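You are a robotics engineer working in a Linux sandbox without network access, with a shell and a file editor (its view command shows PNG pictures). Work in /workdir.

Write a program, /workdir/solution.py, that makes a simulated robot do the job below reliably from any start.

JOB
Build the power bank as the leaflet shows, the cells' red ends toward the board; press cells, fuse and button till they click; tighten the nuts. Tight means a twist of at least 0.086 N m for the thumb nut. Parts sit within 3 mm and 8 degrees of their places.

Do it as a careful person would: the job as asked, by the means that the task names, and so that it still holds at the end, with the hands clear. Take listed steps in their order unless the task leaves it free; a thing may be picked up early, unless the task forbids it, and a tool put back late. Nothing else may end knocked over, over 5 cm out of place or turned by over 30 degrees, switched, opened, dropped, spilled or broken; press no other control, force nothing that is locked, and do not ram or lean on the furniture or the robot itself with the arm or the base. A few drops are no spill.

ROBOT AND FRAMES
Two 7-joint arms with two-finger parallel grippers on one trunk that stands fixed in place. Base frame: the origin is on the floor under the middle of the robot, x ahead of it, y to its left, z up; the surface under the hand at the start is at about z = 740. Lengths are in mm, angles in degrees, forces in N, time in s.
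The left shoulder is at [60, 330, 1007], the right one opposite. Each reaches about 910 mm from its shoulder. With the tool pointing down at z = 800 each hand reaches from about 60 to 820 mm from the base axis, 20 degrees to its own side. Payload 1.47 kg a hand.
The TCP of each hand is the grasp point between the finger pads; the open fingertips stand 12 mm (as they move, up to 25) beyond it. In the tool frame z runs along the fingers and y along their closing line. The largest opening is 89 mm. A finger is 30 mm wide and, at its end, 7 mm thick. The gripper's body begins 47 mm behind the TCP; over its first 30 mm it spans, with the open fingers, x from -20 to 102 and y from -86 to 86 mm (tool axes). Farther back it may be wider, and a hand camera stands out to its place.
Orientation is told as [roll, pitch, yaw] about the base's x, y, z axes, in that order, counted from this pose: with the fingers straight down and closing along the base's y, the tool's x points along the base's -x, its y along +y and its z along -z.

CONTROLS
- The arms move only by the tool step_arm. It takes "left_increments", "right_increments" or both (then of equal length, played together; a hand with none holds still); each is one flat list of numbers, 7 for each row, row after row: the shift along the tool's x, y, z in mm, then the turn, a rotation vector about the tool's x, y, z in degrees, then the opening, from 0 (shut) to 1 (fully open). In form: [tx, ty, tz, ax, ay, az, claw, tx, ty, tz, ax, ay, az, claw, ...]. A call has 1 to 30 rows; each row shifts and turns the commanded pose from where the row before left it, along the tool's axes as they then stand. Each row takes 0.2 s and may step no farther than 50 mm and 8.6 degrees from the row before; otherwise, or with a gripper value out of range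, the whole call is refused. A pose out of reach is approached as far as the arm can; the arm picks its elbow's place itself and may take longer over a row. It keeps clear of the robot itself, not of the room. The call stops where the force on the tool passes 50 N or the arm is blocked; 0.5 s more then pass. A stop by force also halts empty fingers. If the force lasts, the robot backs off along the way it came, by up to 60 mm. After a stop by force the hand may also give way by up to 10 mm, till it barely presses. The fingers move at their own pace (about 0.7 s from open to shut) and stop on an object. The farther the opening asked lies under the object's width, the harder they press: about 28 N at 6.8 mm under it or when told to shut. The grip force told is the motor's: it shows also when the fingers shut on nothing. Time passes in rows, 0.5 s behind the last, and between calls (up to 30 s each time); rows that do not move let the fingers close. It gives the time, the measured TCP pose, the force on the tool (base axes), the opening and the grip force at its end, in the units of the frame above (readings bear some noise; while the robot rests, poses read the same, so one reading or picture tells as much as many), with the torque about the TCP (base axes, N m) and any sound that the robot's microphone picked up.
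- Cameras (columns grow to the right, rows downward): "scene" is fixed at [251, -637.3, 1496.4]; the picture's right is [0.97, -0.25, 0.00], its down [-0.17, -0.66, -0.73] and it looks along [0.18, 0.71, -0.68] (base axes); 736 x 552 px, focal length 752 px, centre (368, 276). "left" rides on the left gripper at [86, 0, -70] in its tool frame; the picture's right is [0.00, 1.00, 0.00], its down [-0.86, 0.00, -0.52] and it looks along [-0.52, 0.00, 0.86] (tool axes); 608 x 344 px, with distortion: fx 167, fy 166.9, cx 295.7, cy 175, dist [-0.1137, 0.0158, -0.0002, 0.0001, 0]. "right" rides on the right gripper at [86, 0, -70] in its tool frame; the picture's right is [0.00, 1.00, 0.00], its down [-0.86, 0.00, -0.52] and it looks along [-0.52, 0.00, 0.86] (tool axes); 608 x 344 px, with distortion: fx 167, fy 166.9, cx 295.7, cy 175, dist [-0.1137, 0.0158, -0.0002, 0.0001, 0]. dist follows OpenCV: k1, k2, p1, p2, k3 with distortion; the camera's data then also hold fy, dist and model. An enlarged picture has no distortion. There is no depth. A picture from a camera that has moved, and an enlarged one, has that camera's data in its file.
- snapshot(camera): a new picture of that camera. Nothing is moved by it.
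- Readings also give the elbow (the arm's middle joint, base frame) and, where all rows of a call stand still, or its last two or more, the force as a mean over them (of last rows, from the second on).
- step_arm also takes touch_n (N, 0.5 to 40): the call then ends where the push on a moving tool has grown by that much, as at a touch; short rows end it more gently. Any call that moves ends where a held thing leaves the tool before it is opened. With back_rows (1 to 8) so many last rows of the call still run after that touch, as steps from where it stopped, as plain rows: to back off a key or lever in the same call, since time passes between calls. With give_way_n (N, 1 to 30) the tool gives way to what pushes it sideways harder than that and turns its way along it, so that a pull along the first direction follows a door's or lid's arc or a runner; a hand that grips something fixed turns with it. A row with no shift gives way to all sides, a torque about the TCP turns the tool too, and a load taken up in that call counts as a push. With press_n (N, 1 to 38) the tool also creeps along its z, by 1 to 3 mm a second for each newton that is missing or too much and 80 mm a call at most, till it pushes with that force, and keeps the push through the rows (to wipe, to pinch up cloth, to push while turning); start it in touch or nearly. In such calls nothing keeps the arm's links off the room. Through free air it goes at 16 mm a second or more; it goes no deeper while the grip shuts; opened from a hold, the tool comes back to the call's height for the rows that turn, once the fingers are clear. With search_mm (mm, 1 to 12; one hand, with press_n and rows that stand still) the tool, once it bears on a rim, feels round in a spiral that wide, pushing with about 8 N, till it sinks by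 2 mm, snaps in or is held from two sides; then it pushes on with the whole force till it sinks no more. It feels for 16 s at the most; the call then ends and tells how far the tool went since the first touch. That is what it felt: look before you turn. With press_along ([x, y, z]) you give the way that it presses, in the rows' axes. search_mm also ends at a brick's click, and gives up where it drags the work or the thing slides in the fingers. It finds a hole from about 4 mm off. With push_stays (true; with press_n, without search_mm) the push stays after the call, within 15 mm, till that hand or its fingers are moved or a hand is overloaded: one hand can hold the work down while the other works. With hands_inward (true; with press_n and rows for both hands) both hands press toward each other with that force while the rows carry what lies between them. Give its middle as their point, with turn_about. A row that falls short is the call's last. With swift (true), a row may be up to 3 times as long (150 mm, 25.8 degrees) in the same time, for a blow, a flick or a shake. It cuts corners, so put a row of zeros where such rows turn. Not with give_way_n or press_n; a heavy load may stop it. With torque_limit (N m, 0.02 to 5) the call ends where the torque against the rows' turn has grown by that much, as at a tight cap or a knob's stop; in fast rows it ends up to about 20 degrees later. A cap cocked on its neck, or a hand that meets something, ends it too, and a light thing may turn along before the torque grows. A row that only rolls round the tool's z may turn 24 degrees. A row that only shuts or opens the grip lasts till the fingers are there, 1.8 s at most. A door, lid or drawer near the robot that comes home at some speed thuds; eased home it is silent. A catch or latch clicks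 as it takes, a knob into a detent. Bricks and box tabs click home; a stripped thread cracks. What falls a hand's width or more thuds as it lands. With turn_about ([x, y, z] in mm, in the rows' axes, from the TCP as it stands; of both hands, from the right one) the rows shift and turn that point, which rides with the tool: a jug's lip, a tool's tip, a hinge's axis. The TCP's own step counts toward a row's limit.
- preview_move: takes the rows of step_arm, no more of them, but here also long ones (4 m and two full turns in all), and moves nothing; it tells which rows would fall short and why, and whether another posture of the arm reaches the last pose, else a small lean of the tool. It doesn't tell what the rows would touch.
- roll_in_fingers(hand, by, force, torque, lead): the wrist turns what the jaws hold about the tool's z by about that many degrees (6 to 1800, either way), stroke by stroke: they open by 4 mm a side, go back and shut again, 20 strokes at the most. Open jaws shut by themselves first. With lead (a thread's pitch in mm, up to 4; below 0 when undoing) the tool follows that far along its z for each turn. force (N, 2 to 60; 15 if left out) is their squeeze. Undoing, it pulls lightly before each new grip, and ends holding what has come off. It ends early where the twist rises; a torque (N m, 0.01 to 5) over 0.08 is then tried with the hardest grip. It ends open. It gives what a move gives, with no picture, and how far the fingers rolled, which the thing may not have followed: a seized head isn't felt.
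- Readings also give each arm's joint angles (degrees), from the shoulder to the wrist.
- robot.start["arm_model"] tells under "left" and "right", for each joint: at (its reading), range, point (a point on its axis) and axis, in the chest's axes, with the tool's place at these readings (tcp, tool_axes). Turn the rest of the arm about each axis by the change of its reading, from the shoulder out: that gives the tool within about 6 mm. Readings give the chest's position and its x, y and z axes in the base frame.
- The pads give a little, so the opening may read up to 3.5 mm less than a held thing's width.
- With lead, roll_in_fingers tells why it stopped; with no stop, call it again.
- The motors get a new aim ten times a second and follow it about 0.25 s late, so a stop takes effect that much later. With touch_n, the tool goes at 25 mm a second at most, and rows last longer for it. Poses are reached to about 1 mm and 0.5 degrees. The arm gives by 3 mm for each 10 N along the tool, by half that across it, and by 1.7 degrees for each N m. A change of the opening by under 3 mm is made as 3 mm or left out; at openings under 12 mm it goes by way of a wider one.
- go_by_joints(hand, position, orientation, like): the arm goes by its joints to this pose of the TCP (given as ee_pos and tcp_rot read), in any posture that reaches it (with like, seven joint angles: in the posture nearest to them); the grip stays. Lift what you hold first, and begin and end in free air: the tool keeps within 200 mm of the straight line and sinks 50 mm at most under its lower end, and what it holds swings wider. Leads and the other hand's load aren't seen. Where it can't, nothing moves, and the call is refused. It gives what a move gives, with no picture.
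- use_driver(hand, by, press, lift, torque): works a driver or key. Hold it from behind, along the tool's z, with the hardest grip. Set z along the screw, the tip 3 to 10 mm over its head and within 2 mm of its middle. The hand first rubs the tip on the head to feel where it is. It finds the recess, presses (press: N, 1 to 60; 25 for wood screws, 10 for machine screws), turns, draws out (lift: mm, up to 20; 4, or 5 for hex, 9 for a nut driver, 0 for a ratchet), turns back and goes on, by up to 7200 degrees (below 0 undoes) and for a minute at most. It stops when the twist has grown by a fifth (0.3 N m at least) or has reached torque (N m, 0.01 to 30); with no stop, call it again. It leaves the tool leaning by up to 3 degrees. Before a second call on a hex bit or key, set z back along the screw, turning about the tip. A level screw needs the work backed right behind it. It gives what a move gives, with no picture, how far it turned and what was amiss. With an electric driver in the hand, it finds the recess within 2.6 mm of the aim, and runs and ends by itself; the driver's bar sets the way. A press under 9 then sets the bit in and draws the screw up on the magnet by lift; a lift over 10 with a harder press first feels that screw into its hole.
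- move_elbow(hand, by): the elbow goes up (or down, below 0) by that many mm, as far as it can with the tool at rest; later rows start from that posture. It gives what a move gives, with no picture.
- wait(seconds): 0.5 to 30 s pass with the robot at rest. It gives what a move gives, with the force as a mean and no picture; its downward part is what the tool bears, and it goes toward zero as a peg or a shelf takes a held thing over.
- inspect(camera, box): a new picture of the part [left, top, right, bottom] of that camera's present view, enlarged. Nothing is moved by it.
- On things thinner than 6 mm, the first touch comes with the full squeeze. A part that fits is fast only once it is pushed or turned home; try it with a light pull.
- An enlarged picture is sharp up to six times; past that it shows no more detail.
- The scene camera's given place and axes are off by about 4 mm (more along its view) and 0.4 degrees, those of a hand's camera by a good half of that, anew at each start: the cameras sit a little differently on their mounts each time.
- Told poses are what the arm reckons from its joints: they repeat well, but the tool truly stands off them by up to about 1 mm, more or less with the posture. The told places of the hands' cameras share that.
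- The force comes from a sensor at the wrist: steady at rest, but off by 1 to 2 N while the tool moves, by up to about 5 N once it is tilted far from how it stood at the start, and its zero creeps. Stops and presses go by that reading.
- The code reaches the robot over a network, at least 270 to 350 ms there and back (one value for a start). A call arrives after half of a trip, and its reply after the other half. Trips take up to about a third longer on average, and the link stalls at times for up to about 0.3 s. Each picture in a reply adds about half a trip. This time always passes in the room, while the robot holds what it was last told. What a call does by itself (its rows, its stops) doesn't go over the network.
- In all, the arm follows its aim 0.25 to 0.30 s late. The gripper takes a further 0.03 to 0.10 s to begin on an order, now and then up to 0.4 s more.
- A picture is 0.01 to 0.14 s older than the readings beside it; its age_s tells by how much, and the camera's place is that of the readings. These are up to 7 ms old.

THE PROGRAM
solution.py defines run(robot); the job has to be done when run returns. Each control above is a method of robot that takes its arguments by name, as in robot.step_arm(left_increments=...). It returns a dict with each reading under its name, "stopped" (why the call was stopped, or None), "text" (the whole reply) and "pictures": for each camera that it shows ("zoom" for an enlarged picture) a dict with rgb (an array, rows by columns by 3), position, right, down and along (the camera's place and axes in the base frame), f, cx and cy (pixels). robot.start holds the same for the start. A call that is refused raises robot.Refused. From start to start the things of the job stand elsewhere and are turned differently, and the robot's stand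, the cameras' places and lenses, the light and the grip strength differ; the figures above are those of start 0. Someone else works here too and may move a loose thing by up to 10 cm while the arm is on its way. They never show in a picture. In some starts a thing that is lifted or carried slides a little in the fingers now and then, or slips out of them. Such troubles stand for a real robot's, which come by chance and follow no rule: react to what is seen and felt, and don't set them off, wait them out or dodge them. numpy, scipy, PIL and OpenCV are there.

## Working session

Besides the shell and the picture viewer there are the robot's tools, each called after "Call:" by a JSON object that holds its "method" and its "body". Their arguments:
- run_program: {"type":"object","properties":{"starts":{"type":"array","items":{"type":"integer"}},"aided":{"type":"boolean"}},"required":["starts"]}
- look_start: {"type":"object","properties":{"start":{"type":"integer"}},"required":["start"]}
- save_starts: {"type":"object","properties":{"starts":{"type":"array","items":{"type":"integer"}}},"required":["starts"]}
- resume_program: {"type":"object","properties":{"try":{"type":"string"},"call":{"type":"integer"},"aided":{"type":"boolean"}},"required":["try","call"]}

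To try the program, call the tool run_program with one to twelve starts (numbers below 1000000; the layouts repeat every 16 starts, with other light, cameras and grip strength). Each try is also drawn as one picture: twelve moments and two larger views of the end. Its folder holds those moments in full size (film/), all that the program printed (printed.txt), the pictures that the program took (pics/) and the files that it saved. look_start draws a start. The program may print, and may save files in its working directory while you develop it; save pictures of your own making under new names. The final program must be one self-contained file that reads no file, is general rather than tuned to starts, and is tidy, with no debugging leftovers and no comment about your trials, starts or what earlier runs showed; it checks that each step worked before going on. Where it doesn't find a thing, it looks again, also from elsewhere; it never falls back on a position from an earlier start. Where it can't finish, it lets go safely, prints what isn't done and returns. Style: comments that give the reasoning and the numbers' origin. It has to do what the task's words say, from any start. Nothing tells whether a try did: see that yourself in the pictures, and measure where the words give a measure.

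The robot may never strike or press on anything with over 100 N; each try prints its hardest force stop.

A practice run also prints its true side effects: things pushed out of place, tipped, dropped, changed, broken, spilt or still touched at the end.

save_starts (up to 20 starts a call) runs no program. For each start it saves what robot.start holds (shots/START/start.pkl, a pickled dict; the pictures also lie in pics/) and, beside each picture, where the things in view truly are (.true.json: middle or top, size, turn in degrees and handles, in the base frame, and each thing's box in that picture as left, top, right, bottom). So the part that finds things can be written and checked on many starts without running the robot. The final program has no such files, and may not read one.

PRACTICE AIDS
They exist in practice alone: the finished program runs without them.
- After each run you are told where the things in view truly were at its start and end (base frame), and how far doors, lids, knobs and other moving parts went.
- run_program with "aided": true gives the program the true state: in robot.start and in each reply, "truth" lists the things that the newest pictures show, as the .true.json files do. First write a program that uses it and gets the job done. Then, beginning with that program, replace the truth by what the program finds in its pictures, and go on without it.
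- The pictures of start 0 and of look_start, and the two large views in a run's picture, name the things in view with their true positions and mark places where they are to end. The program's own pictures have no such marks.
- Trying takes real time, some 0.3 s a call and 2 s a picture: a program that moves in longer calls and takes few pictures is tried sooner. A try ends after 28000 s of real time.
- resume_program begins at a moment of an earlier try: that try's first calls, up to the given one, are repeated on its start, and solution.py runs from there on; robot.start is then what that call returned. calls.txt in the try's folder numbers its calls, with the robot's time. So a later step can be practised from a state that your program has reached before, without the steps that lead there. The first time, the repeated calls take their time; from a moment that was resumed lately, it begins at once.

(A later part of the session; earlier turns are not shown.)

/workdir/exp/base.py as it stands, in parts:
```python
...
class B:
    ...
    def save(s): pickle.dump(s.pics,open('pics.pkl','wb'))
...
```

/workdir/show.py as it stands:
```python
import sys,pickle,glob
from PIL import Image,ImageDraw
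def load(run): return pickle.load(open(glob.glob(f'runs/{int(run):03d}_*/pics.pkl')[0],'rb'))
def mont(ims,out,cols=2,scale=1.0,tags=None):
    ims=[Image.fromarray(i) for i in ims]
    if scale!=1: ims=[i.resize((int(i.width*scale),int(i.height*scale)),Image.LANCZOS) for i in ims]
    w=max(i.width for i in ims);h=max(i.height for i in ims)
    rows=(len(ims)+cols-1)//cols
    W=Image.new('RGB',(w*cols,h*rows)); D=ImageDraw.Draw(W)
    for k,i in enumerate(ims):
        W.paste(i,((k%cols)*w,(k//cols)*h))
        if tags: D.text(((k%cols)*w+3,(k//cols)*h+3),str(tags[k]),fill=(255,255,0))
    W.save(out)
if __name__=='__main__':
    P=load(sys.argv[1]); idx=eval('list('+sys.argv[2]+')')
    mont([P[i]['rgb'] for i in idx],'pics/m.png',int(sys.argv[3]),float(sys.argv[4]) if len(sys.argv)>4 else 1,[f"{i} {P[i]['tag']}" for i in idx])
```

View /workdir/pics/m.png

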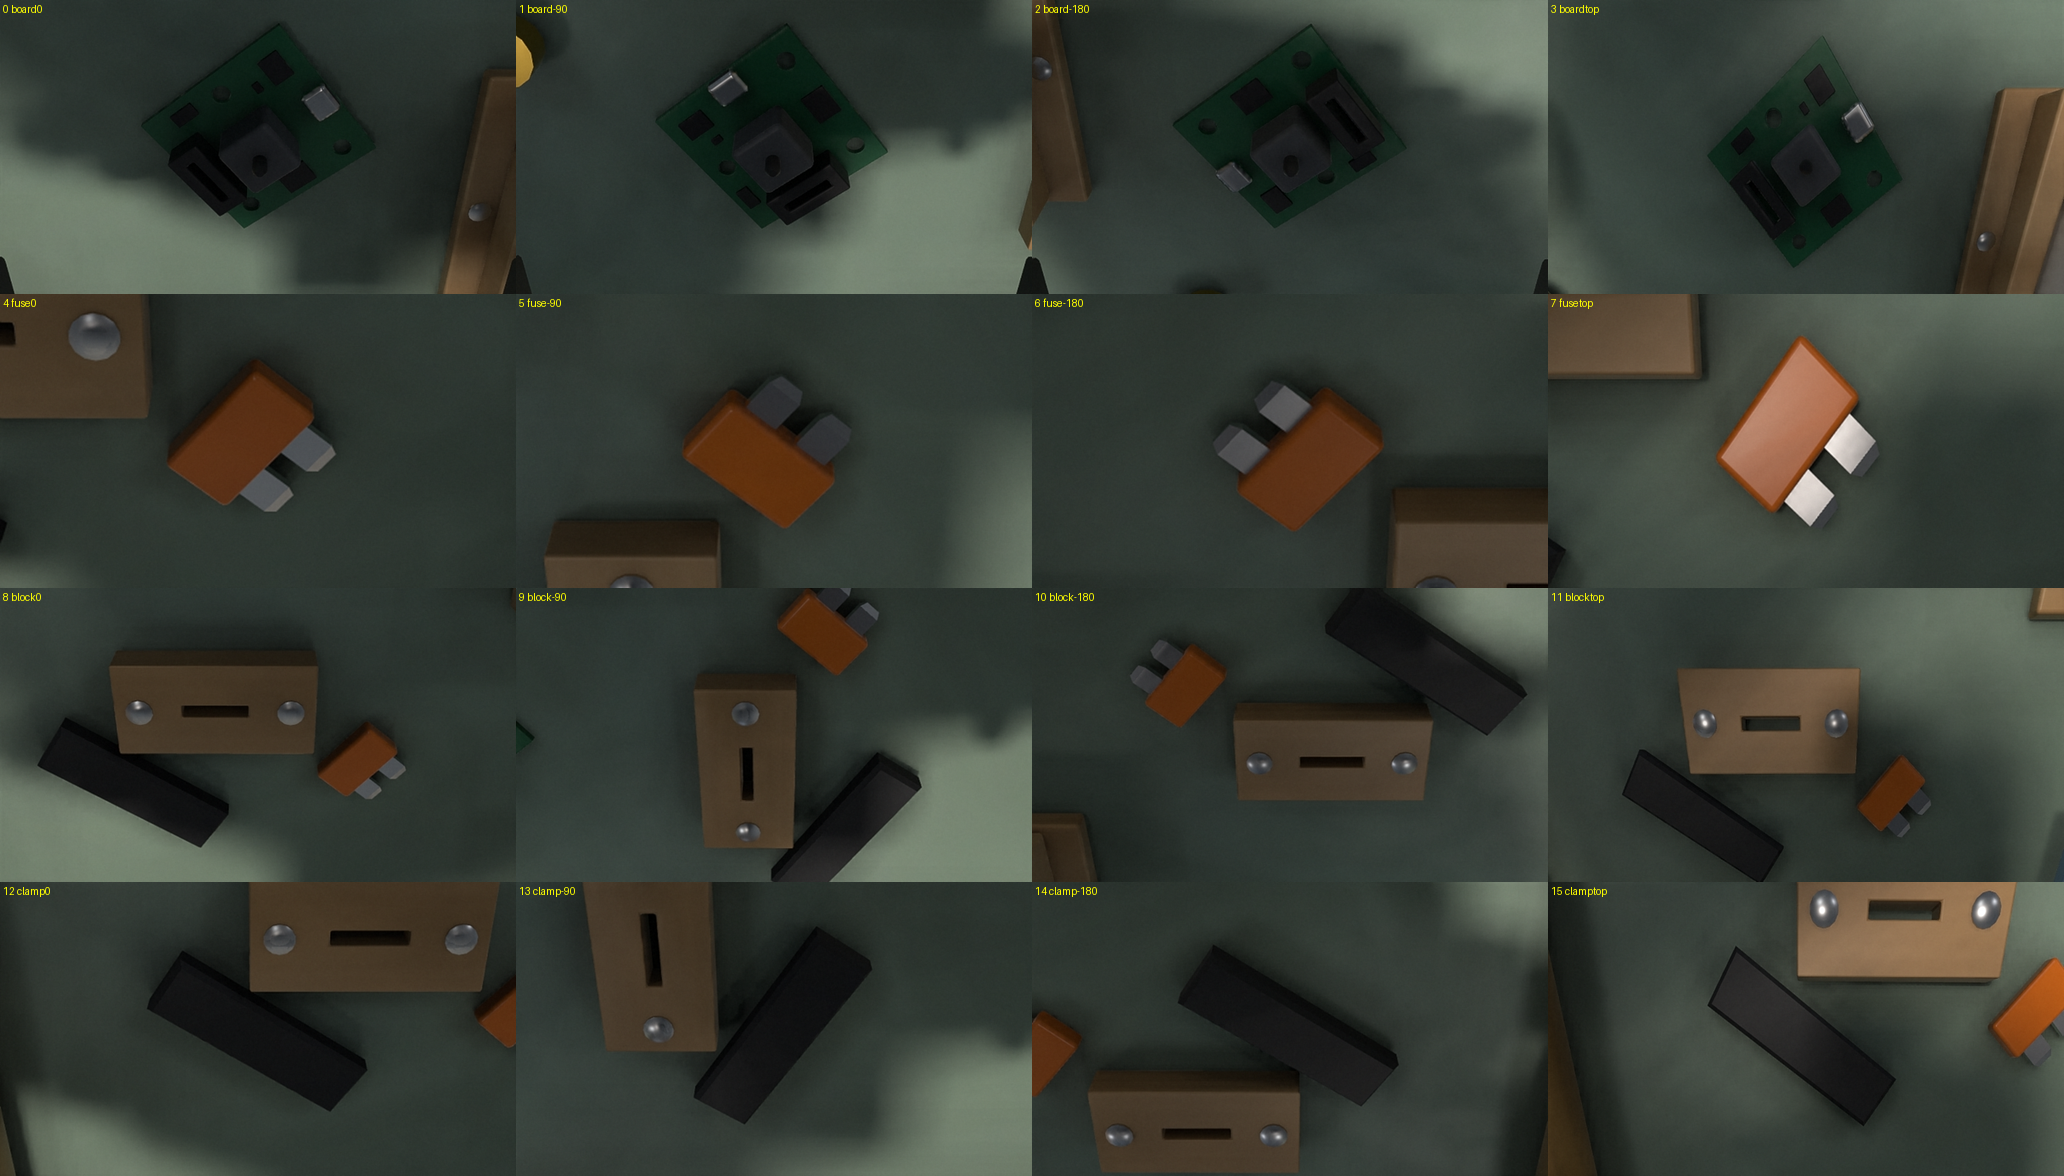

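```bash
cd /workdir; python3 - <<'E'
from show import *
import numpy as np
P=load(5)
g=lambda a:(255*(a/255.)**0.6).astype(np.uint8)
mont([g(P[i]['rgb']) for i in list(range(16,28))],'pics/m.png',4,0.8)
mont([(255*np.clip(P[i]['rgb']/110.,0,1)**0.7).astype(np.uint8)[:,130:480] for i in (0,1,2,3)],'pics/m2.png',2,2)
E
```

```text
(no output)
```

View /workdir/pics/m.png

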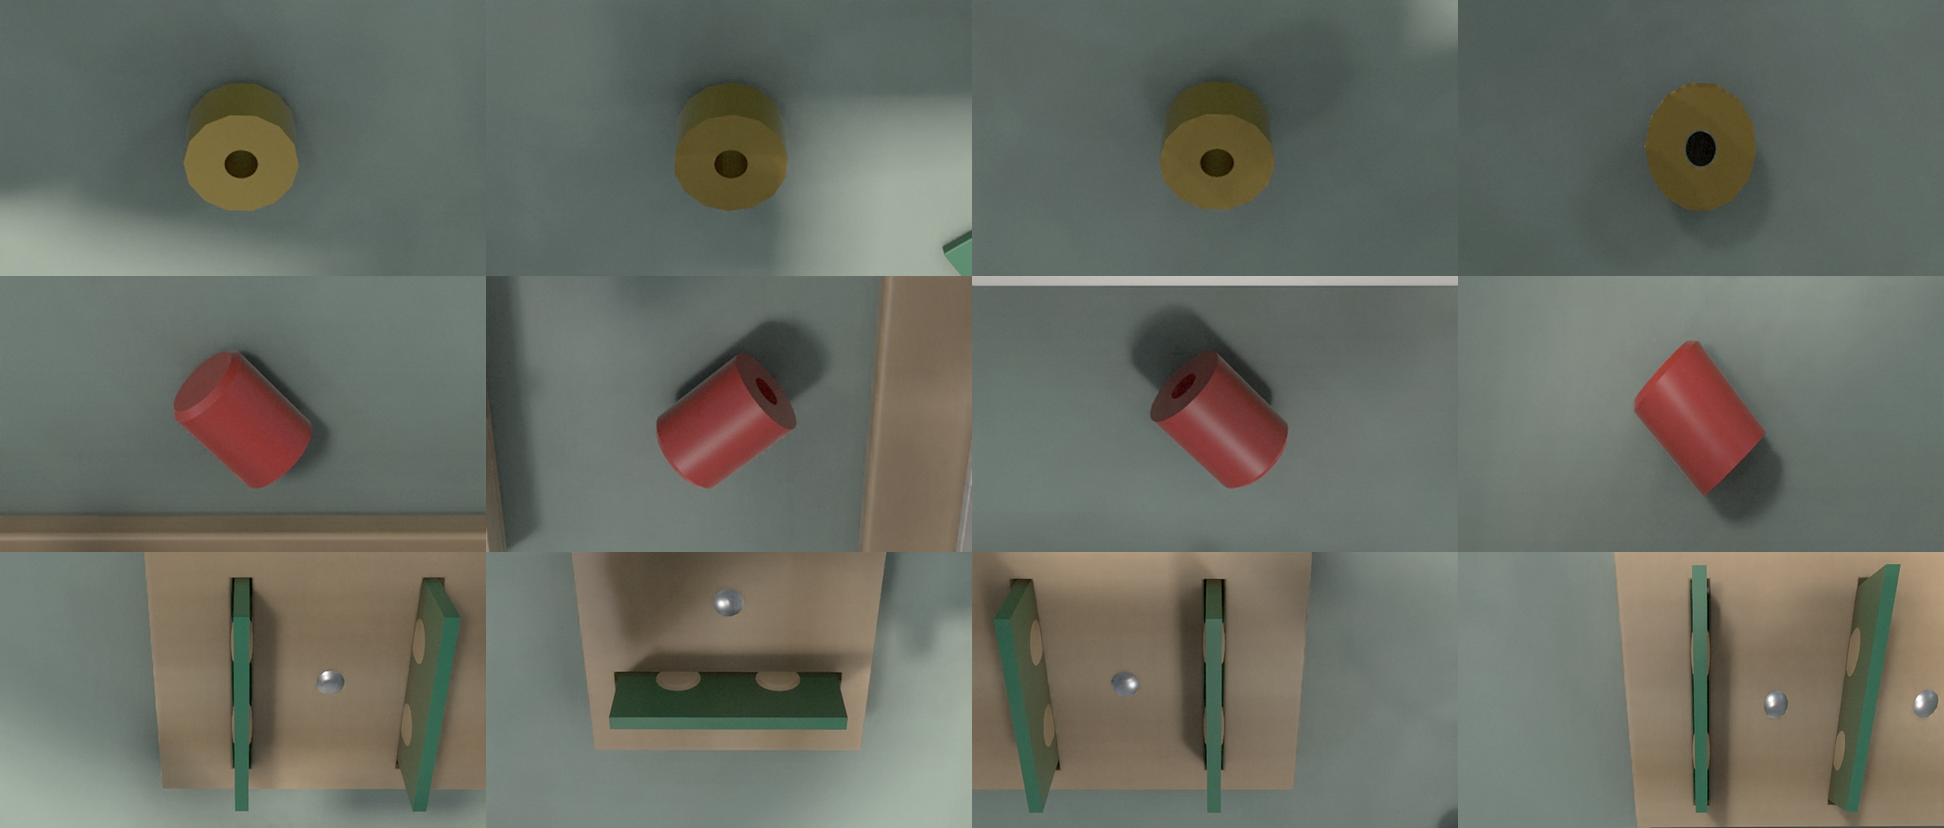

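View /workdir/pics/m2.png

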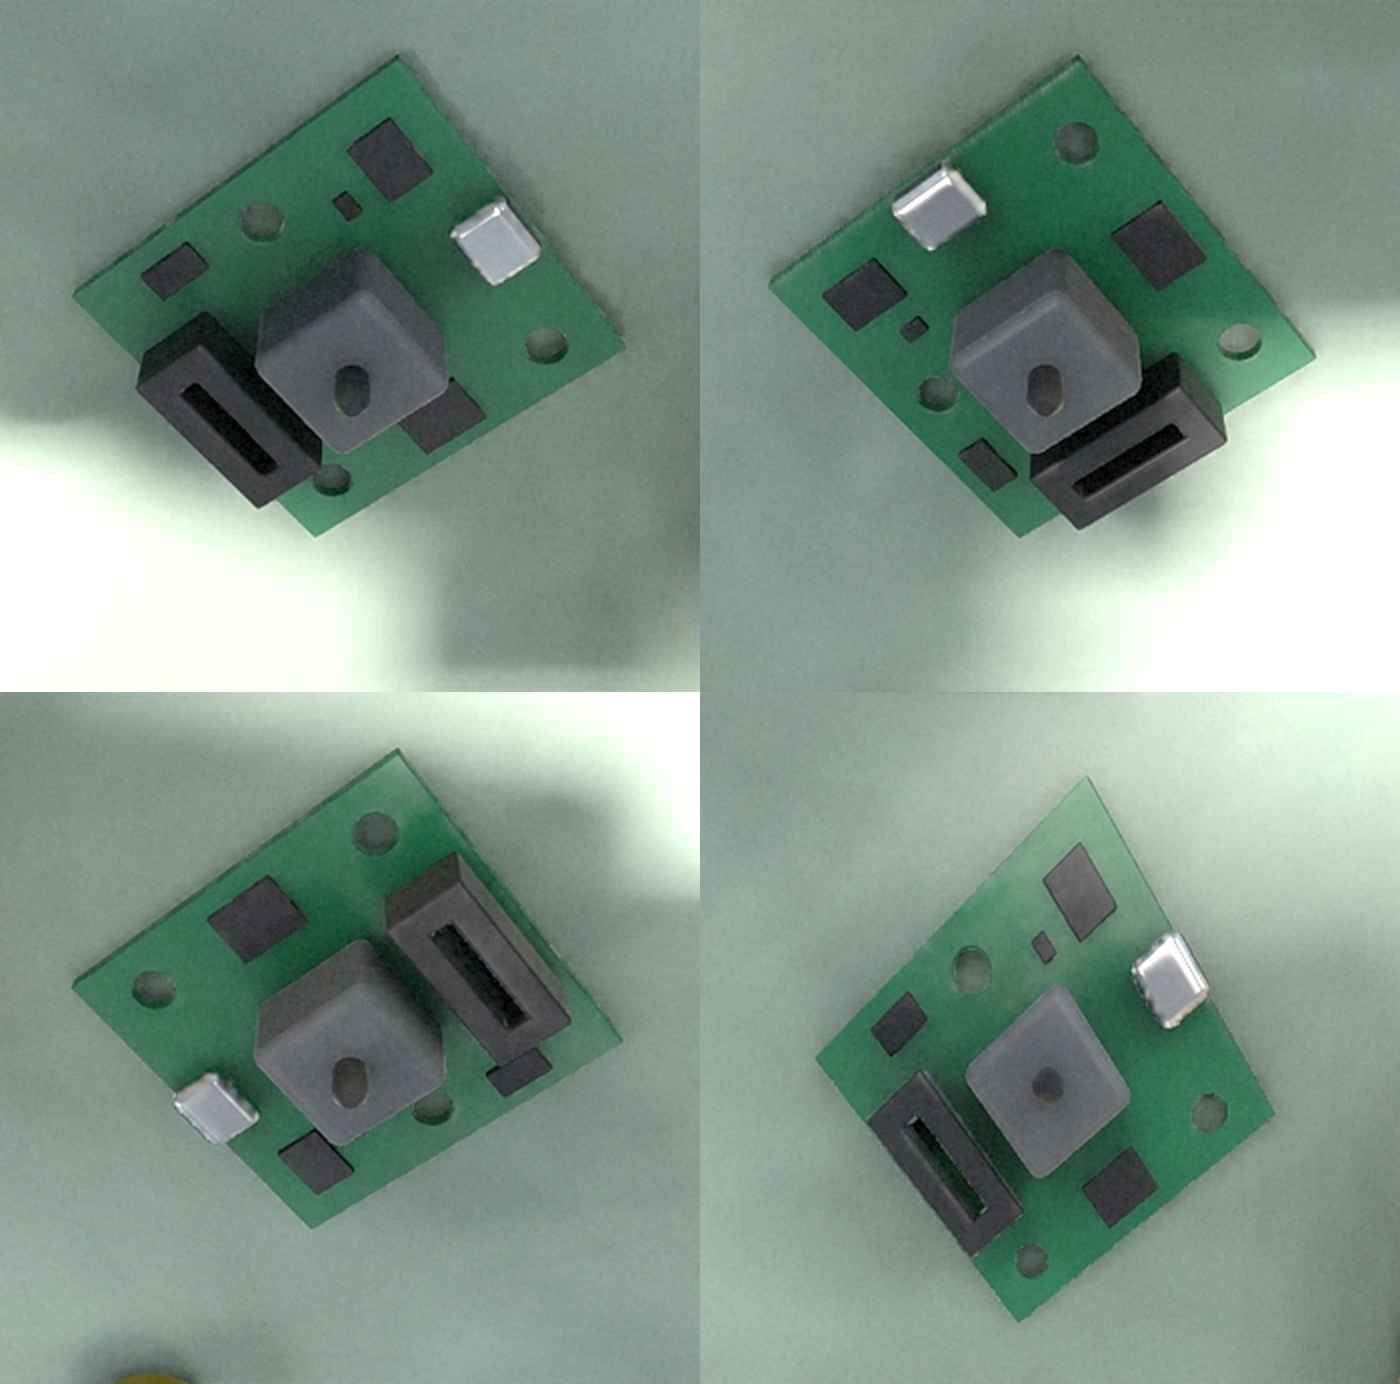

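```bash
cd /workdir; cat > geo.py <<'E'
import numpy as np,cv2,pickle,glob
from scipy.spatial.transform import Rotation as Rot
from scipy.optimize import least_squares
from show import load,mont
def camRT(p,he=None):
    A=np.array([p['right'],p['down'],p['along']],float); U,_,V=np.linalg.svd(A); A=U@V; c=np.array(p['position'],float)
    if he is not None:
        c=c+A.T@he[:3]; A=Rot.from_rotvec(he[3:6],degrees=True).as_matrix()@A
    return A,c
def proj(p,X,he=None):
    A,c=camRT(p,he); q=(np.asarray(X,float)-c)@A.T
    f=p['f']*(1+(he[6] if he is not None and len(he)>6 else 0))
    return np.stack([p['cx']+f*q[...,0]/q[...,2]-.5,p['cy']+f*q[...,1]/q[...,2]-.5],-1)
def back(p,uv,z,he=None):
    A,c=camRT(p,he); uv=np.asarray(uv,float)+.5
    d=np.stack([(uv[...,0]-p['cx'])/p['f'],(uv[...,1]-p['cy'])/p['f'],np.ones(uv.shape[:-1])],-1)@A
    return c+d*((z-c[2])/d[...,2])[...,None]
def rect(p,x0,x1,y0,y1,z,res,he=None):
    "columns = y, rows = x"
    xs=np.arange(x0,x1,res);ys=np.arange(y0,y1,res)
    X=np.stack(np.broadcast_arrays(xs[:,None],ys[None,:],z),-1)
    uv=proj(p,X,he).astype(np.float32)
    return cv2.remap(p['rgb'],uv[...,0],uv[...,1],cv2.INTER_CUBIC)
E
cat > t1.py <<'E'
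from geo import *
P=load(4)[:12]
obs=[]
for i,p in enumerate(P):
    a=cv2.GaussianBlur(p['rgb'].astype(np.float32),(0,0),1)
    red=(a[...,0]-a[...,1])/(a[...,0]+a[...,1]+5)
    m=((red>0.3)&(a[...,1]-a[...,2]<8)).astype(np.uint8)
    n,l,st,ce=cv2.connectedComponentsWithStats(m)
    for k in range(1,n):
        x,y,w,h,A=st[k]
        if A>200 and x>1 and y>1 and x+w<606 and y+h<344 and A/(w*h)<0.5:
            X=back(p,ce[k],748); obs.append((i,ce[k],int(X[0]>421)+2*int(X[1]>45))); print(i,p['tag'],p['f'],X.round(1),A)
def res(v):
    he=v[:6];X=v[6:].reshape(4,3)
    return np.concatenate([(proj(P[i],X[j],he)-uv)*170/P[i]['f'] for i,uv,j in obs]+[he[:3]/2.5*.2,he[3:]/.25*.2])
v=np.r_[np.zeros(6),np.array([[412,20,748],[433,20,748],[412,90,748],[433,90,748]]).ravel()]
s=least_squares(res,v); print(s.x[:6].round(2),s.x[6:].reshape(4,3).round(2)); print(s.fun[:-6].reshape(-1,2).round(2).tolist())
np.save('he0.npy',s.x[:6])
E
python3 t1.py
```

```text
0 top-20 570.8 [396.1  21.8 748. ] 530
0 top-20 570.8 [418.6  21.8 748. ] 419
1 top55 570.8 [395.8  20.2 748. ] 510
1 top55 570.8 [395.9  91.3 748. ] 527
1 top55 570.8 [418.5  20.2 748. ] 373
1 top55 570.8 [418.5  91.2 748. ] 415
2 top130 570.8 [396.1  89.9 748. ] 534
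2 top130 570.8 [418.8  89.8 748. ] 403
3 obl-20 807.1 [397.4  21.6 748. ] 572
3 obl-20 807.1 [420.1  21.6 748. ] 464
4 obl55 807.1 [397.1  20.1 748. ] 551
4 obl55 807.1 [397.2  91.2 748. ] 562
4 obl55 807.1 [419.7  20.1 748. ] 467
4 obl55 807.1 [419.8  91.2 748. ] 468
5 obl130 807.1 [397.6  90.  748. ] 569
5 obl130 807.1 [420.2  89.9 748. ] 468
6 obl90-20 807.1 [395.3  23.3 748. ] 351
6 obl90-20 807.1 [417.9  23.4 748. ] 340
7 obl9055 807.1 [395.4  23.1 748. ] 409
7 obl9055 807.1 [418.  23. 748.] 389
8 obl90130 807.1 [395.5  22.5 748. ] 514
8 obl90130 807.1 [418.1  22.5 748. ] 514
9 obl-90130 807.1 [395.7  87.6 748. ] 295
9 obl-90130 807.1 [418.3  87.6 748. ] 285
10 obl-9055 807.1 [395.7  18.  748. ] 312
10 obl-9055 807.1 [418.4  17.9 748. ] 309
[-0.07  0.24  1.31 -0.23  0.02 -0.02] [[  406.98    20.8    750.52]
 [-8434.96  -833.78   722.34]
 [  407.06    90.49   750.26]
 [  433.      90.     748.  ]]
[[-1.93, 14.71], [1.78, -14.96], [1.49, 15.12], [-1.7, 15.05], [-1.51, -14.65], [1.7, -14.7], [1.74, 14.88], [-1.82, -15.1], [-0.97, 9.75], [1.54, -9.79], [1.1, 10.01], [-0.91, 9.89], [-0.98, -9.38], [1.14, -9.53], [1.0, 9.59], [-1.37, -9.85], [-9.26, 0.79], [9.15, -0.7], [-9.58, 0.5], [9.72, -0.66], [-10.33, 0.33], [10.68, -0.94], [8.93, -0.15], [-9.14, -0.19], [8.9, -0.09], [-9.39, -0.07]]
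```

```bash
cd /workdir; sed -i 's/X\[0\]>421/X[0]>408/; s/print(i,p\[.tag.\],p\[.f.\],X.round(1),A)/pass/' t1.py; python3 t1.py; python3 - <<'E'
from geo import *
he=np.load('he0.npy'); P=load(4)
from PIL import Image,ImageDraw
def grid(im,x0,y0,res):
    im=Image.fromarray((255*np.clip(im/170.,0,1)**0.8).astype(np.uint8)); D=ImageDraw.Draw(im)
    for x in range(int(x0/5+1)*5,int(x0+im.height*res),5): D.line([(0,(x-x0)/res),(8,(x-x0)/res)],fill='yellow'); D.text((10,(x-x0)/res-5),str(x),fill='yellow')
    for y in range(int(np.floor(y0/5)+1)*5,int(y0+im.width*res),5): D.line([((y-y0)/res,0),((y-y0)/res,8)],fill='yellow'); D.text(((y-y0)/res-8,10),str(y),fill='yellow')
    return np.array(im)
mont([ (255*np.clip(P[i]['rgb']/170.,0,1)**0.8).astype(np.uint8) for i in (0,3,1,4,2,5)],'pics/m.png',2,1.6)
E
```

```text
[-0.13 -0.33  0.5  -0.05  0.01 -0.01] [[395.95  20.75 750.78]
 [418.09  20.71 750.86]
 [396.02  90.48 750.65]
 [418.22  90.42 750.67]]
[[-0.12, -0.19], [-0.11, -0.09], [0.01, 0.22], [0.01, 0.17], [-0.02, 0.16], [0.03, 0.17], [-0.02, -0.15], [-0.02, -0.14], [0.19, -0.07], [0.18, -0.07], [0.09, 0.25], [0.08, 0.19], [0.08, 0.23], [0.06, 0.15], [-0.13, -0.18], [-0.15, -0.14], [-0.09, 0.03], [-0.11, 0.03], [0.04, -0.05], [0.04, -0.01], [0.14, -0.15], [0.15, -0.16], [-0.01, -0.09], [-0.02, -0.11], [-0.14, -0.0], [-0.16, -0.05]]
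```

View /workdir/pics/m.png

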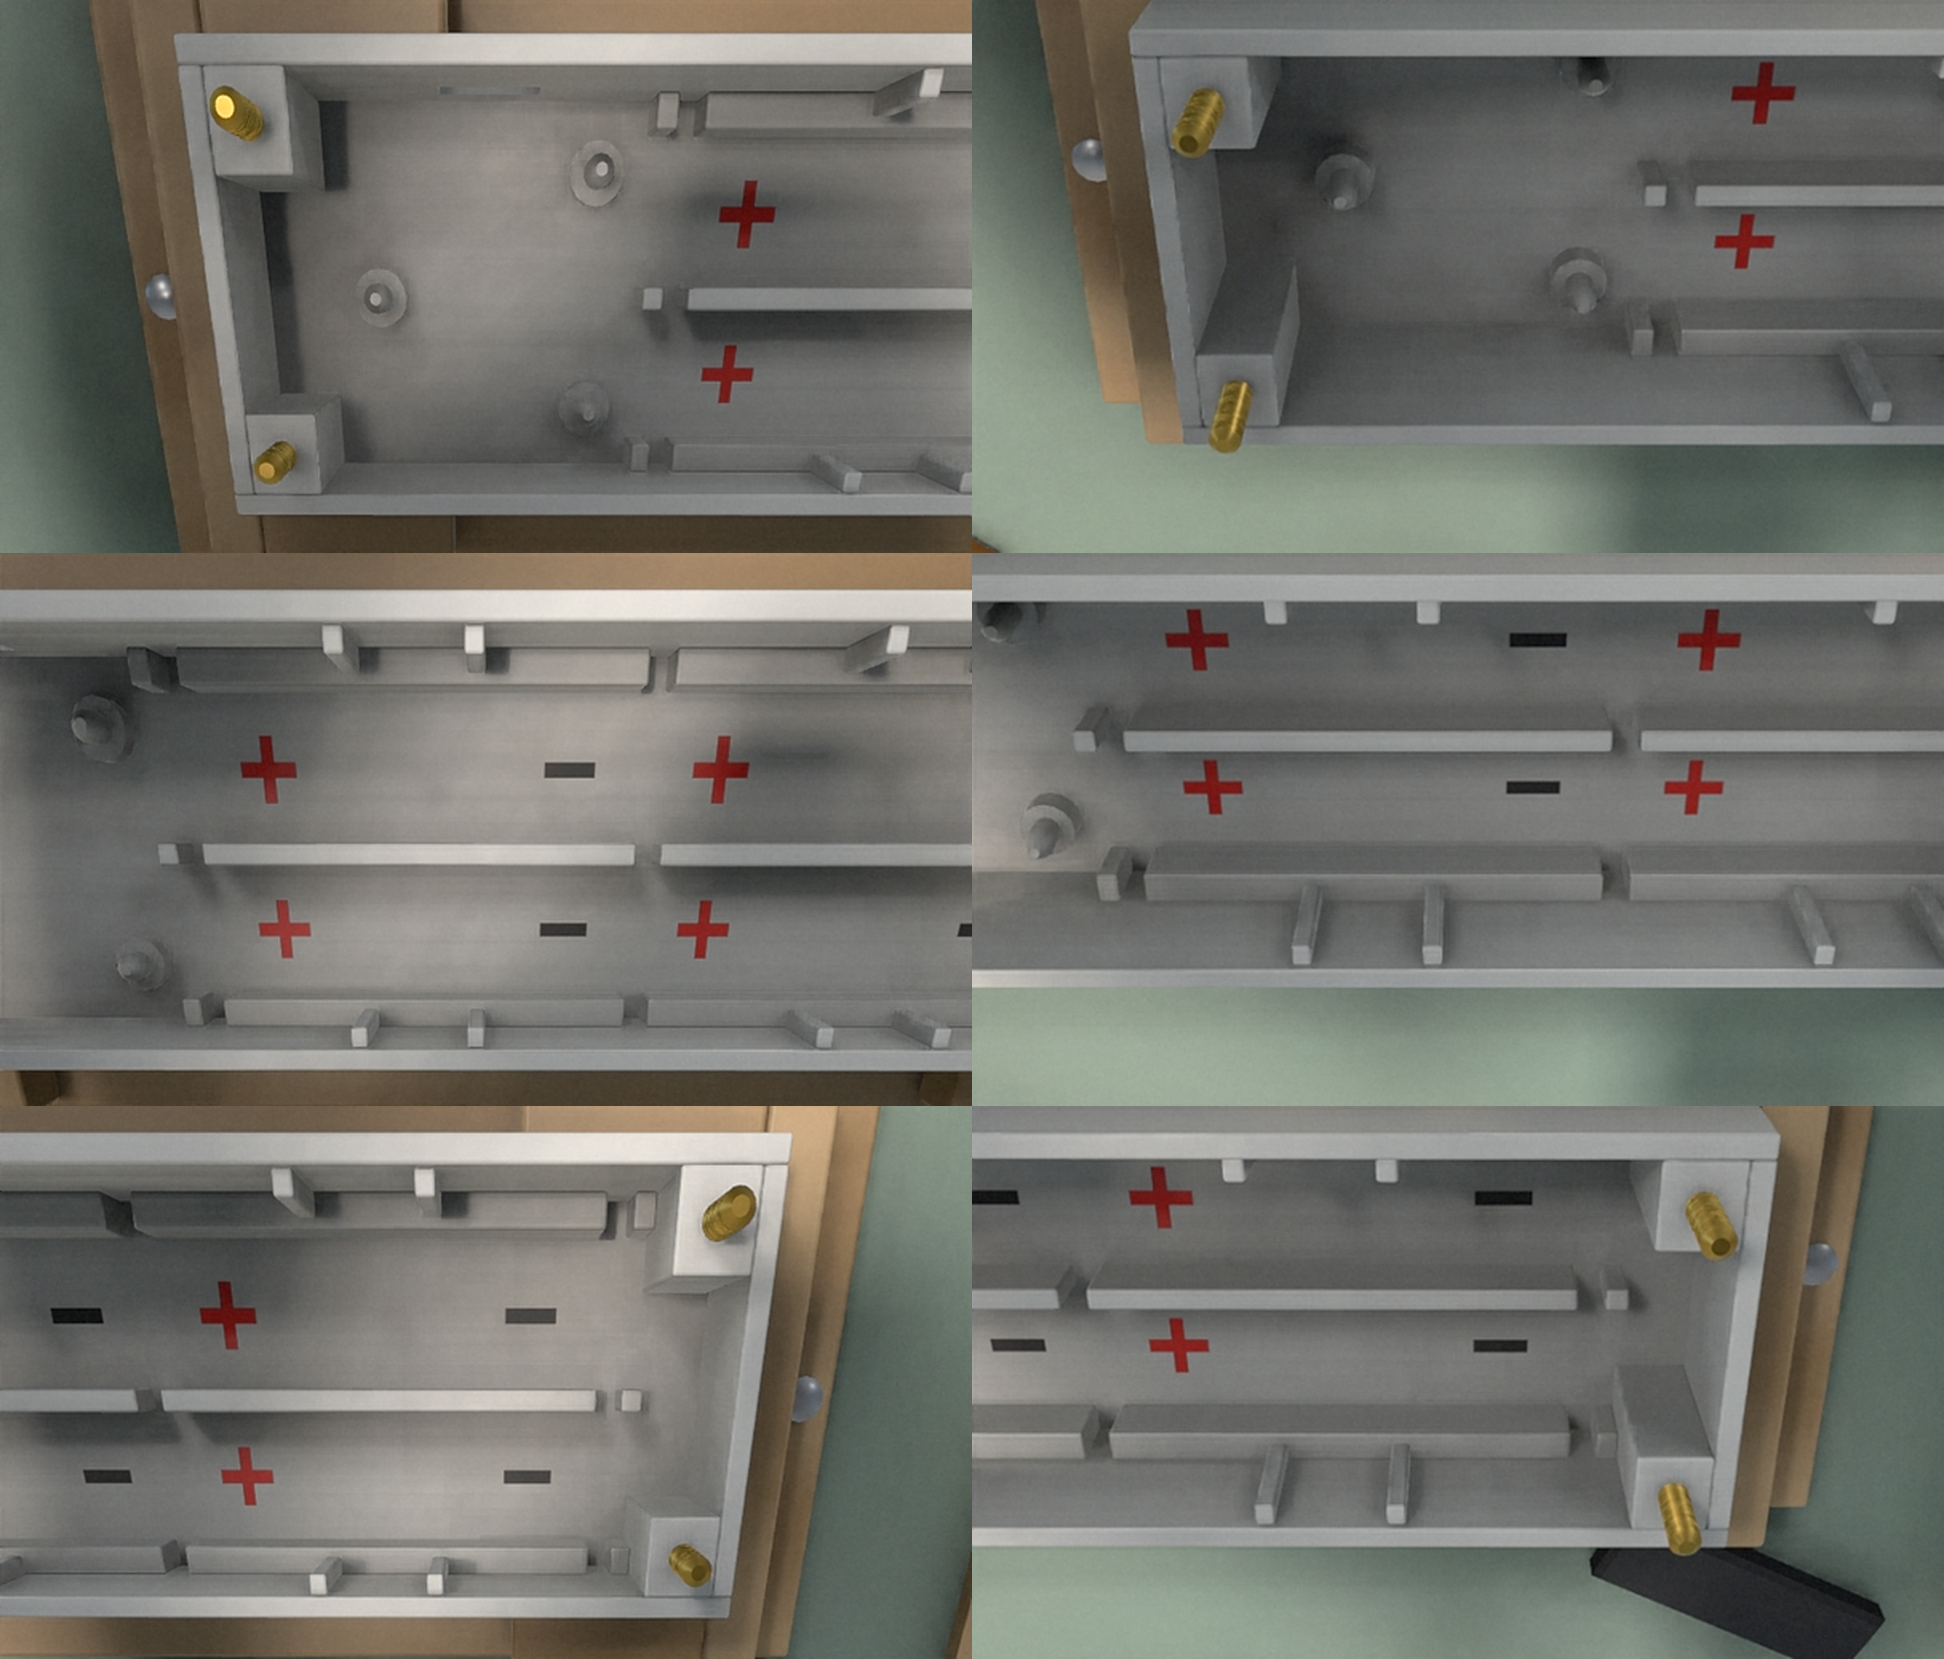

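```bash
cd /workdir; cat >> geo.py <<'E'
def tri(obs,he=None):
    M=np.zeros((3,3));b=np.zeros(3);L=[]
    for p,uv in obs:
        A,c=camRT(p,he); d=np.array([(uv[0]+.5-p['cx'])/p['f'],(uv[1]+.5-p['cy'])/p['f'],1])@A; d/=np.linalg.norm(d)
        Q=np.eye(3)-np.outer(d,d); M+=Q;b+=Q@c;L.append((Q,c))
    X=np.linalg.solve(M,b); return X,max(np.linalg.norm(Q@(X-c)) for Q,c in L)
E
cat > t2.py <<'E'
from geo import *
he=np.load('he0.npy'); P=load(4)
def m(u,v):
    c,r=u//972,v//553; return P[r+3*c],((u-c*972+.5)/1.6-.5,(v-r*553+.5)/1.6-.5)
D={'rim --':(174,34,1130,33),'rim +-':(237,515,1182,444),'stud--':(225,106,1188,144),'stud+-':(267,471,1227,443),'post--':(293,177,1253,147),'peg1':(375,299,1340,202),'peg2':(602,169,1597,88),'peg3':(588,415,1586,306),'sh1':(381,298,1343,186),'sp':(652,299,1656,196),'rib end':(688,299,1696,196),'side sp':(635,461,1642,343),'guide':(852,482,1881,410),'side rib':(672,471,1679,354),
'ribend2':(634,854,1611,741),'rib3':(661,854,1641,741),'rib1':(204,854,1125,741),'sp1':(168,854,1085,741),'g1':(360,1038,1302,955),'g2':(476,1038,1433,955),'g3':(825,1038,1825,955),'g1n':(331,637,1276,613),'g2n':(475,637,1428,613),'minus':(570,770,1538,640),
'g3b':(319,1585,1265,1515),'g4':(436,1585,1396,1515),'rib4':(596,1401,1577,1300),'sp2':(632,1401,1617,1300),'stud-+':(740,1204,1721,1245),'stud++':(693,1572,1685,1544),'rim-+':(793,1134,1780,1134),'rim++':(728,1617,1727,1546),'post-+':(671,1275,1656,1250),'minus2':(530,1316,1503,1198),'screw':(805,1398,1818,1264)}
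for k,v in D.items():
    X,e=tri([m(*v[:2]),m(*v[2:])],he); print(k,(X-[407.07,55,740]).round(1),round(e,2))
P=load(5)
def m(u,v):
    c,r=u//700,v//692; return P[2*r+c],((u-c*700+.5)/2-.5+130,(v-r*692+.5)/2-.5)
D={'cA':[(398,55),(770,289),(315,1228),(1088,776)],'cB':[(625,347),(1078,56),(73,987),(1275,1112)],'cC':[(316,537),(1315,357),(398,750),(1018,1323)],'cD':[(73,295),(1019,537),(622,1041),(816,1058)],
'h1':[(262,221),(938,393),(433,1107),(972,970)],'h2':[(546,346),(1077,143),(154,989),(1209,1112)],'h3':[(332,479),(1239,341),(374,833),(1031,1261)],
'stem':[(351,403),(1045,403),(350,1095),(1047,1086)],'cubeA':[(364,290),(948,365),(341,1147),(1056,982)],'cubeB':[(450,387),(1056,290),(253,1055),(1132,1103)],'cubeC':[(335,453),(1143,387),(362,985),(1040,1180)],'cubeD':[(254,362),(1039,453),(445,1079),(964,1070)],
'slot1':[(188,388),(1077,491),(515,1022),(912,1120)],'slot2':[(268,469),(1182,429),(440,930),(979,1212)],'hold1':[(137,387),(1080,530),(570,1023),(867,1117)],'hold2':[(259,507),(1227,441),(442,892),(973,1257)],'usb':[(500,252),(937,218),(208,1116),(1173,977)]}
pts={}
for k,v in D.items():
    X,e=tri([m(*a) for a in v],he); pts[k]=(X,e)
c=np.mean([pts[k][0] for k in('cA','cB','cC','cD')],0); ex=pts['cA'][0]-pts['cB'][0]+pts['cD'][0]-pts['cC'][0]; a=np.arctan2(ex[1],ex[0]); print(c,np.degrees(a))
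R=Rot.from_euler('z',a).as_matrix(); c[2]=740
for k,(X,e) in pts.items(): print(k,((X-c)@R).round(1),round(e,2))
E
python3 t2.py
```

```text
rim -- [ -27.7 -111.7   37.6] 0.11
rim +- [  28.1 -112.3   36.8] 0.19
stud-- [ -19.5 -104.1   49.4] 0.2
stud+- [  19.7 -104.    48.6] 0.09
post-- [-13.9 -99.3  36.5] 0.23
peg1 [  0.1 -91.1  21.4] 0.11
peg2 [-15.8 -58.1  22.1] 0.08
peg3 [ 16.2 -57.9  20.8] 0.08
sh1 [  0.  -90.9  16.2] 0.3
sp [  0.1 -49.2  19.5] 0.06
rib end [  0.1 -43.8  19.6] 0.12
side sp [ 23.5 -49.4  18.6] 0.16
guide [ 23.5 -19.7  36. ] 0.17
side rib [ 24.9 -43.7  19.4] 0.26
ribend2 [-0.1 21.8 19.2] 0.01
rib3 [-0.1 25.9 19.2] 0.02
rib1 [ -0.1 -43.8  19. ] 0.06
sp1 [ -0.1 -49.2  19. ] 0.02
g1 [ 23.5 -19.7  35.8] 0.04
g2 [23.4 -2.2 35.9] 0.0
g3 [23.4 50.  36.1] 0.01
g1n [-23.6 -19.7  36.5] 0.07
g2n [-23.6  -2.2  36.5] 0.09
minus [-11.1  12.1  10.4] 0.06
g3b [23.7 50.3 36.4] 0.02
g4 [23.7 67.6 36.4] 0.02
rib4 [ 0.3 91.8 19.5] 0.03
sp2 [ 0.3 97.2 19.5] 0.01
stud-+ [-19.4 103.7  49.4] 0.09
stud++ [ 19.8 103.3  48.7] 0.29
rim-+ [-27.5 111.7  37. ] 0.01
rim++ [ 28.2 111.7  37.1] 0.11
post-+ [-13.8  98.7  37.1] 0.18
minus2 [-10.8  81.9  10.8] 0.06
screw [  0.2 127.    7.4] 0.04
[ 384.97378187 -135.15464722  742.1590483 ] -142.24296455781564
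cA [ 22.6 -23.2   2.1] 0.36
cB [-22.4 -23.4   2. ] 0.32
cC [-22.5  23.4   2.2] 0.37
cD [22.3 23.2  2.3] 0.19
h1 [16.5 -0.   2.2] 0.09
h2 [-16.5 -16.    2.4] 0.16
h3 [-16.5  16.    2.3] 0.25
stem [ 0.   0.1 19. ] 0.18
cubeA [ 7.8 -7.5 13.5] 0.13
cubeB [-7.8 -7.6 13.6] 0.56
cubeC [-7.6  7.6 13.7] 0.61
cubeD [ 7.6  7.6 13.5] 0.53
slot1 [ 8.1 16.8 10.4] 0.3
slot2 [-6.3 17.  10.2] 0.29
hold1 [11.8 21.5 10.3] 0.27
hold2 [-10.   20.8  11.3] 1.12
usb [ -0.7 -20.    6.9] 0.64
```

```bash
cd /workdir; cat > exp/base.py <<'E'
import numpy as np, pickle, time
from scipy.spatial.transform import Rotation as Rot
R0=np.diag([-1.,1,-1])
def rpy(r,p,y): return Rot.from_euler('xyz',[r,p,y],degrees=True).as_matrix()@R0
CAMP=np.array([86.,0,-70]); 
def cam_axes():
    a=np.radians(31.2); return np.array([[0,1,0],[-np.cos(a),0,-np.sin(a)],[-np.sin(a),0,np.cos(a)]])
class B:
    def __init__(s,robot):
        s.r=robot; s.last=robot.start; s.claw={h:min(1,robot.start[h+'_gripper_width']/88.7) for h in('left','right')}; s.pics=[]; s.cmd={h:s.pose(h) for h in('left','right')}; s.log=open('log.txt','w')
    def say(s,*a): print(*a,file=s.log,flush=True)
    def pose(s,h): return np.array(s.last[h+'_ee_pos'],float), rpy(*s.last[h+'_tcp_rot'])
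    def upd(s,r,h=None,tag=''):
        s.last={**s.last,**r}
        if h:
            extra=[l for l in r['text'].split('\n') if not l.startswith(('left_','right_','time','chest','left j','right j'))]
            s.say(f"t{r['time']}",tag,r[h+'_ee_pos'],r[h+'_tcp_rot'],'F',r[h+'_force'],'w',r[h+'_gripper_width'],r[h+'_grip_force'],' | '.join(extra)[:300])
        return r
    def rows(s,h,p,R,step=40,turn=8,hold=0):
        p0,Ra=s.cmd[h]
        rv=Rot.from_matrix(Ra.T@R).as_rotvec(degrees=True)
        n=max(1,int(np.ceil(max(np.linalg.norm(p-p0)/step,np.linalg.norm(rv)/turn))))
        out=[];Rc=Ra
        for i in range(n):
            out+=list(Rc.T@(p-p0)/n)+list(rv/n)+[s.claw[h]]
            Rc=Rc@Rot.from_rotvec(rv/n,degrees=True).as_matrix()
        out+=([0]*6+[s.claw[h]])*hold
        return [float(v) for v in out]
    def go(s,h,p,R=None,w=None,step=45,turn=8.4,hold=0,tag='go',**kw):
        if R is None: R=s.cmd[h][1]
        if w is not None: s.claw[h]=min(1,w/88.7)
        p=np.array(p,float); p0=s.cmd[h][0]
        rows=s.rows(h,p,R,step,turn,hold)
        while rows:
            r=s.upd(s.r.step_arm(**{h+'_increments':rows[:210]},**kw),h,tag); rows=rows[210:]
            if r['stopped']: break
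        m=s.pose(h)
        if r['stopped'] and 'touch_n' in kw:
            d=(p-p0)/np.linalg.norm(p-p0); s.cmd[h]=(p0+d*(d@(m[0]-p0)),R)
        elif r['stopped'] or 'press_n' in kw or np.linalg.norm(m[0]-p)>2.5: s.cmd[h]=m
        else: s.cmd[h]=(p,R)
        return r
    def z(s,h,z,**kw): return s.go(h,[*s.cmd[h][0][:2],z],**kw)
    def grip(s,h,w,**kw): return s.go(h,s.cmd[h][0],w=w,tag='grip',**kw)
    def zoom(s,cam,box,tag=''):
        r=s.r.inspect(camera=cam,box=[float(b) for b in box]); p=dict(r['pictures']['zoom']); p['tag']=tag; p['cam']=cam
        p['state']={k:v for k,v in s.last.items() if k not in('pictures','text','truth','arm_model')}
        s.pics.append(p); s.save(); return p
    def save(s): pickle.dump(s.pics,open('pics.pkl','wb'))
def box_for(b,h,P,half):
    p,R=b.pose(h); q=cam_axes()@(R.T@(np.array(P,float)-p)-CAMP)
    x,y=q[0]/q[2],q[1]/q[2]; r2=x*x+y*y; k=1-0.1137*r2+0.0158*r2*r2
    u,v=295.7+167*x*k,175+166.9*y*k; hv=max(half*167/q[2],20); hu=hv*608/344
    return [max(0,u-hu),max(0,v-hv),min(608,u+hu),min(344,v+hv)]
def look(b,h,P,half,tag=''): return b.zoom(h,box_for(b,h,P,half),tag)
def look_tip(b,h,half=35,tag='',dz=10):
    p,R=b.pose(h); return look(b,h,p+R[:,2]*(25+dz),half,tag)
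E
cat > exp/e3.py <<'E'
def run(robot):
    b=B(robot); h='right'; CX,CY=407.07,55.0
    b.go('left',[350,420,1050],rpy(0,0,0))
    b.go(h,[278,55,830],rpy(0,0,0),w=20)
    for py,sy,depth in ((55,-45.8,8),(95,23.9,8),(135,93.7,3.5)):
        b.go(h,[278,py,830],rpy(0,0,0),w=20)
        b.z(h,767+25-depth,hold=1); b.grip(h,0); b.z(h,835)
        look_tip(b,h,35,'held')
        b.go(h,[CX,CY+sy,835]); b.z(h,740+40+24+25-depth,hold=2); look_tip(b,h,40,'hover',20)
        b.z(h,740+10+24+25-depth if depth>5 else 740+37.3+25,step=2,touch_n=3)
        look_tip(b,h,35,'down')
        b.grip(h,12); b.z(h,830); look(b,h,[CX,CY+sy,765],30,'placed')
    # cell at 308,184 yaw -11 (red end toward yaw)
    b.go(h,[308,184,850],rpy(0,0,-11),w=34); b.z(h,749+25-4,hold=1); b.grip(h,0); b.z(h,850); look_tip(b,h,40,'cell',0)
    b.go(h,[CX+11.1,CY-10.95,850],rpy(0,0,-90)); b.z(h,820,hold=2); look_tip(b,h,45,'cell hover',5)
    b.z(h,740+37.5+25,step=2,touch_n=3); look_tip(b,h,45,'cell down',5)
    b.grip(h,24); look_tip(b,h,45,'cell dropped',5); b.z(h,815); b.grip(h,0)
    b.z(h,740+27+25,step=2,touch_n=3); look_tip(b,h,45,'touch',5)
    for f in (6,10,15,20,30):
        b.go(h,b.cmd[h][0],hold=3,press_n=f,tag=f'press{f}')
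    b.z(h,830); look(b,h,[CX,CY-10,765],45,'pressed')
E
cat exp/base.py exp/e3.py > solution.py
python3 - <<'E'
from geo import *
exec(open('exp/base.py').read().split('class B')[0])
he=np.load('he0.npy'); P=load(4); ims=[]
for i in (12,13,14):
    p=P[i]; s=p['state']; t=np.array(s['right_ee_pos']); R=rpy(*s['right_tcp_rot']); w=s['right_gripper_width']
    for sg in (-1,1):
        xs=np.arange(-20,20,.1); zs=np.arange(-25,30,.1)
        X=np.stack(np.broadcast_arrays(xs[None,:],sg*w/2,zs[:,None]),-1)@R.T+t
        uv=proj(p,X,he).astype(np.float32); im=cv2.remap(p['rgb'],uv[...,0],uv[...,1],cv2.INTER_CUBIC)
        im=(255*np.clip(im/70.,0,1)**.8).astype(np.uint8)
        for x in (-15,0,15): im[::6,int((x+20)*10)]=(255,0,0)
        for z in range(-20,30,5): im[int((z+25)*10),::8]=(255,255,0) if z else (255,0,0)
        ims.append(im)
mont(ims,'pics/m2.png',6,0.8)
E
```

```text
(no output)
```

Call:
{"method": "run_program", "body": {"starts": [0]}}

```text
start 0: the program ran to its end; ended at 84 s after 64 calls; force stops 0; side effects: none; picture: runs/006_start0/film.png
truly, at the start (base frame, mm): contact plate middle [278.0, 135.0, 755.0], turned -90.0 degrees; contact plate middle [278.0, 95.0, 755.0], turned -90.0 degrees; contact plate middle [278.0, 55.0, 755.0], turned -90.0 degrees; cell clamp middle [468.0, 178.0, 744.0], turned 154.0 degrees; cell clamp middle [498.0, -167.0, 744.0], turned 146.0 degrees; circuit board middle [386.0, -135.0, 750.0], turned -142.0 degrees; clear cover middle [523.0, 55.0, 756.0], turned -90.0 degrees; blue cell middle [610.0, 182.0, 749.0], turned -16.0 degrees; blue cell middle [385.0, 272.0, 754.0], turned 108.0 degrees; blue cell middle [224.0, 212.0, 749.0], turned 52.0 degrees; blue cell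 middle [308.0, 184.0, 749.0], turned -11.0 degrees; orange fuse middle [493.0, -107.0, 743.0], turned -41.0 degrees; red button cap middle [345.0, 64.0, 747.0], turned 132.0 degrees; thumb nut middle [320.0, -108.0, 745.0], turned 75.0 degrees; thumb nut middle [264.0, -138.0, 745.0], turned -120.0 degrees; thumb nut middle [262.0, -61.0, 745.0], turned -178.0 degrees
truly, at the end (base frame, mm): contact plate middle [408.0, 149.0, 762.0], turned -90.0 degrees; contact plate middle [407.0, 79.0, 762.0], turned -90.0 degrees; contact plate middle [408.0, 9.0, 762.0], turned -90.0 degrees; cell clamp middle [468.0, 178.0, 744.0], turned 154.0 degrees; cell clamp middle [498.0, -167.0, 744.0], turned 146.0 degrees; circuit board middle [386.0, -135.0, 750.0], turned -142.0 degrees; clear cover middle [523.0, 55.0, 756.0], turned -90.0 degrees; blue cell middle [610.0, 182.0, 749.0], turned -16.0 degrees; blue cell middle [385.0, 272.0, 754.0], turned 108.0 degrees; blue cell middle [224.0, 212.0, 749.0], turned 52.0 degrees; blue cell middle [419.0, 45.0, 759.0], turned -90.0 degrees; orange fuse middle [493.0, -107.0, 743.0], turned -41.0 degrees; red button cap middle [345.0, 64.0, 747.0], turned 132.0 degrees; thumb nut middle [320.0, -108.0, 745.0], turned 75.0 degrees; thumb nut middle [264.0, -138.0, 745.0], turned -120.0 degrees; thumb nut middle [262.0, -61.0, 745.0], turned -178.0 degrees
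```

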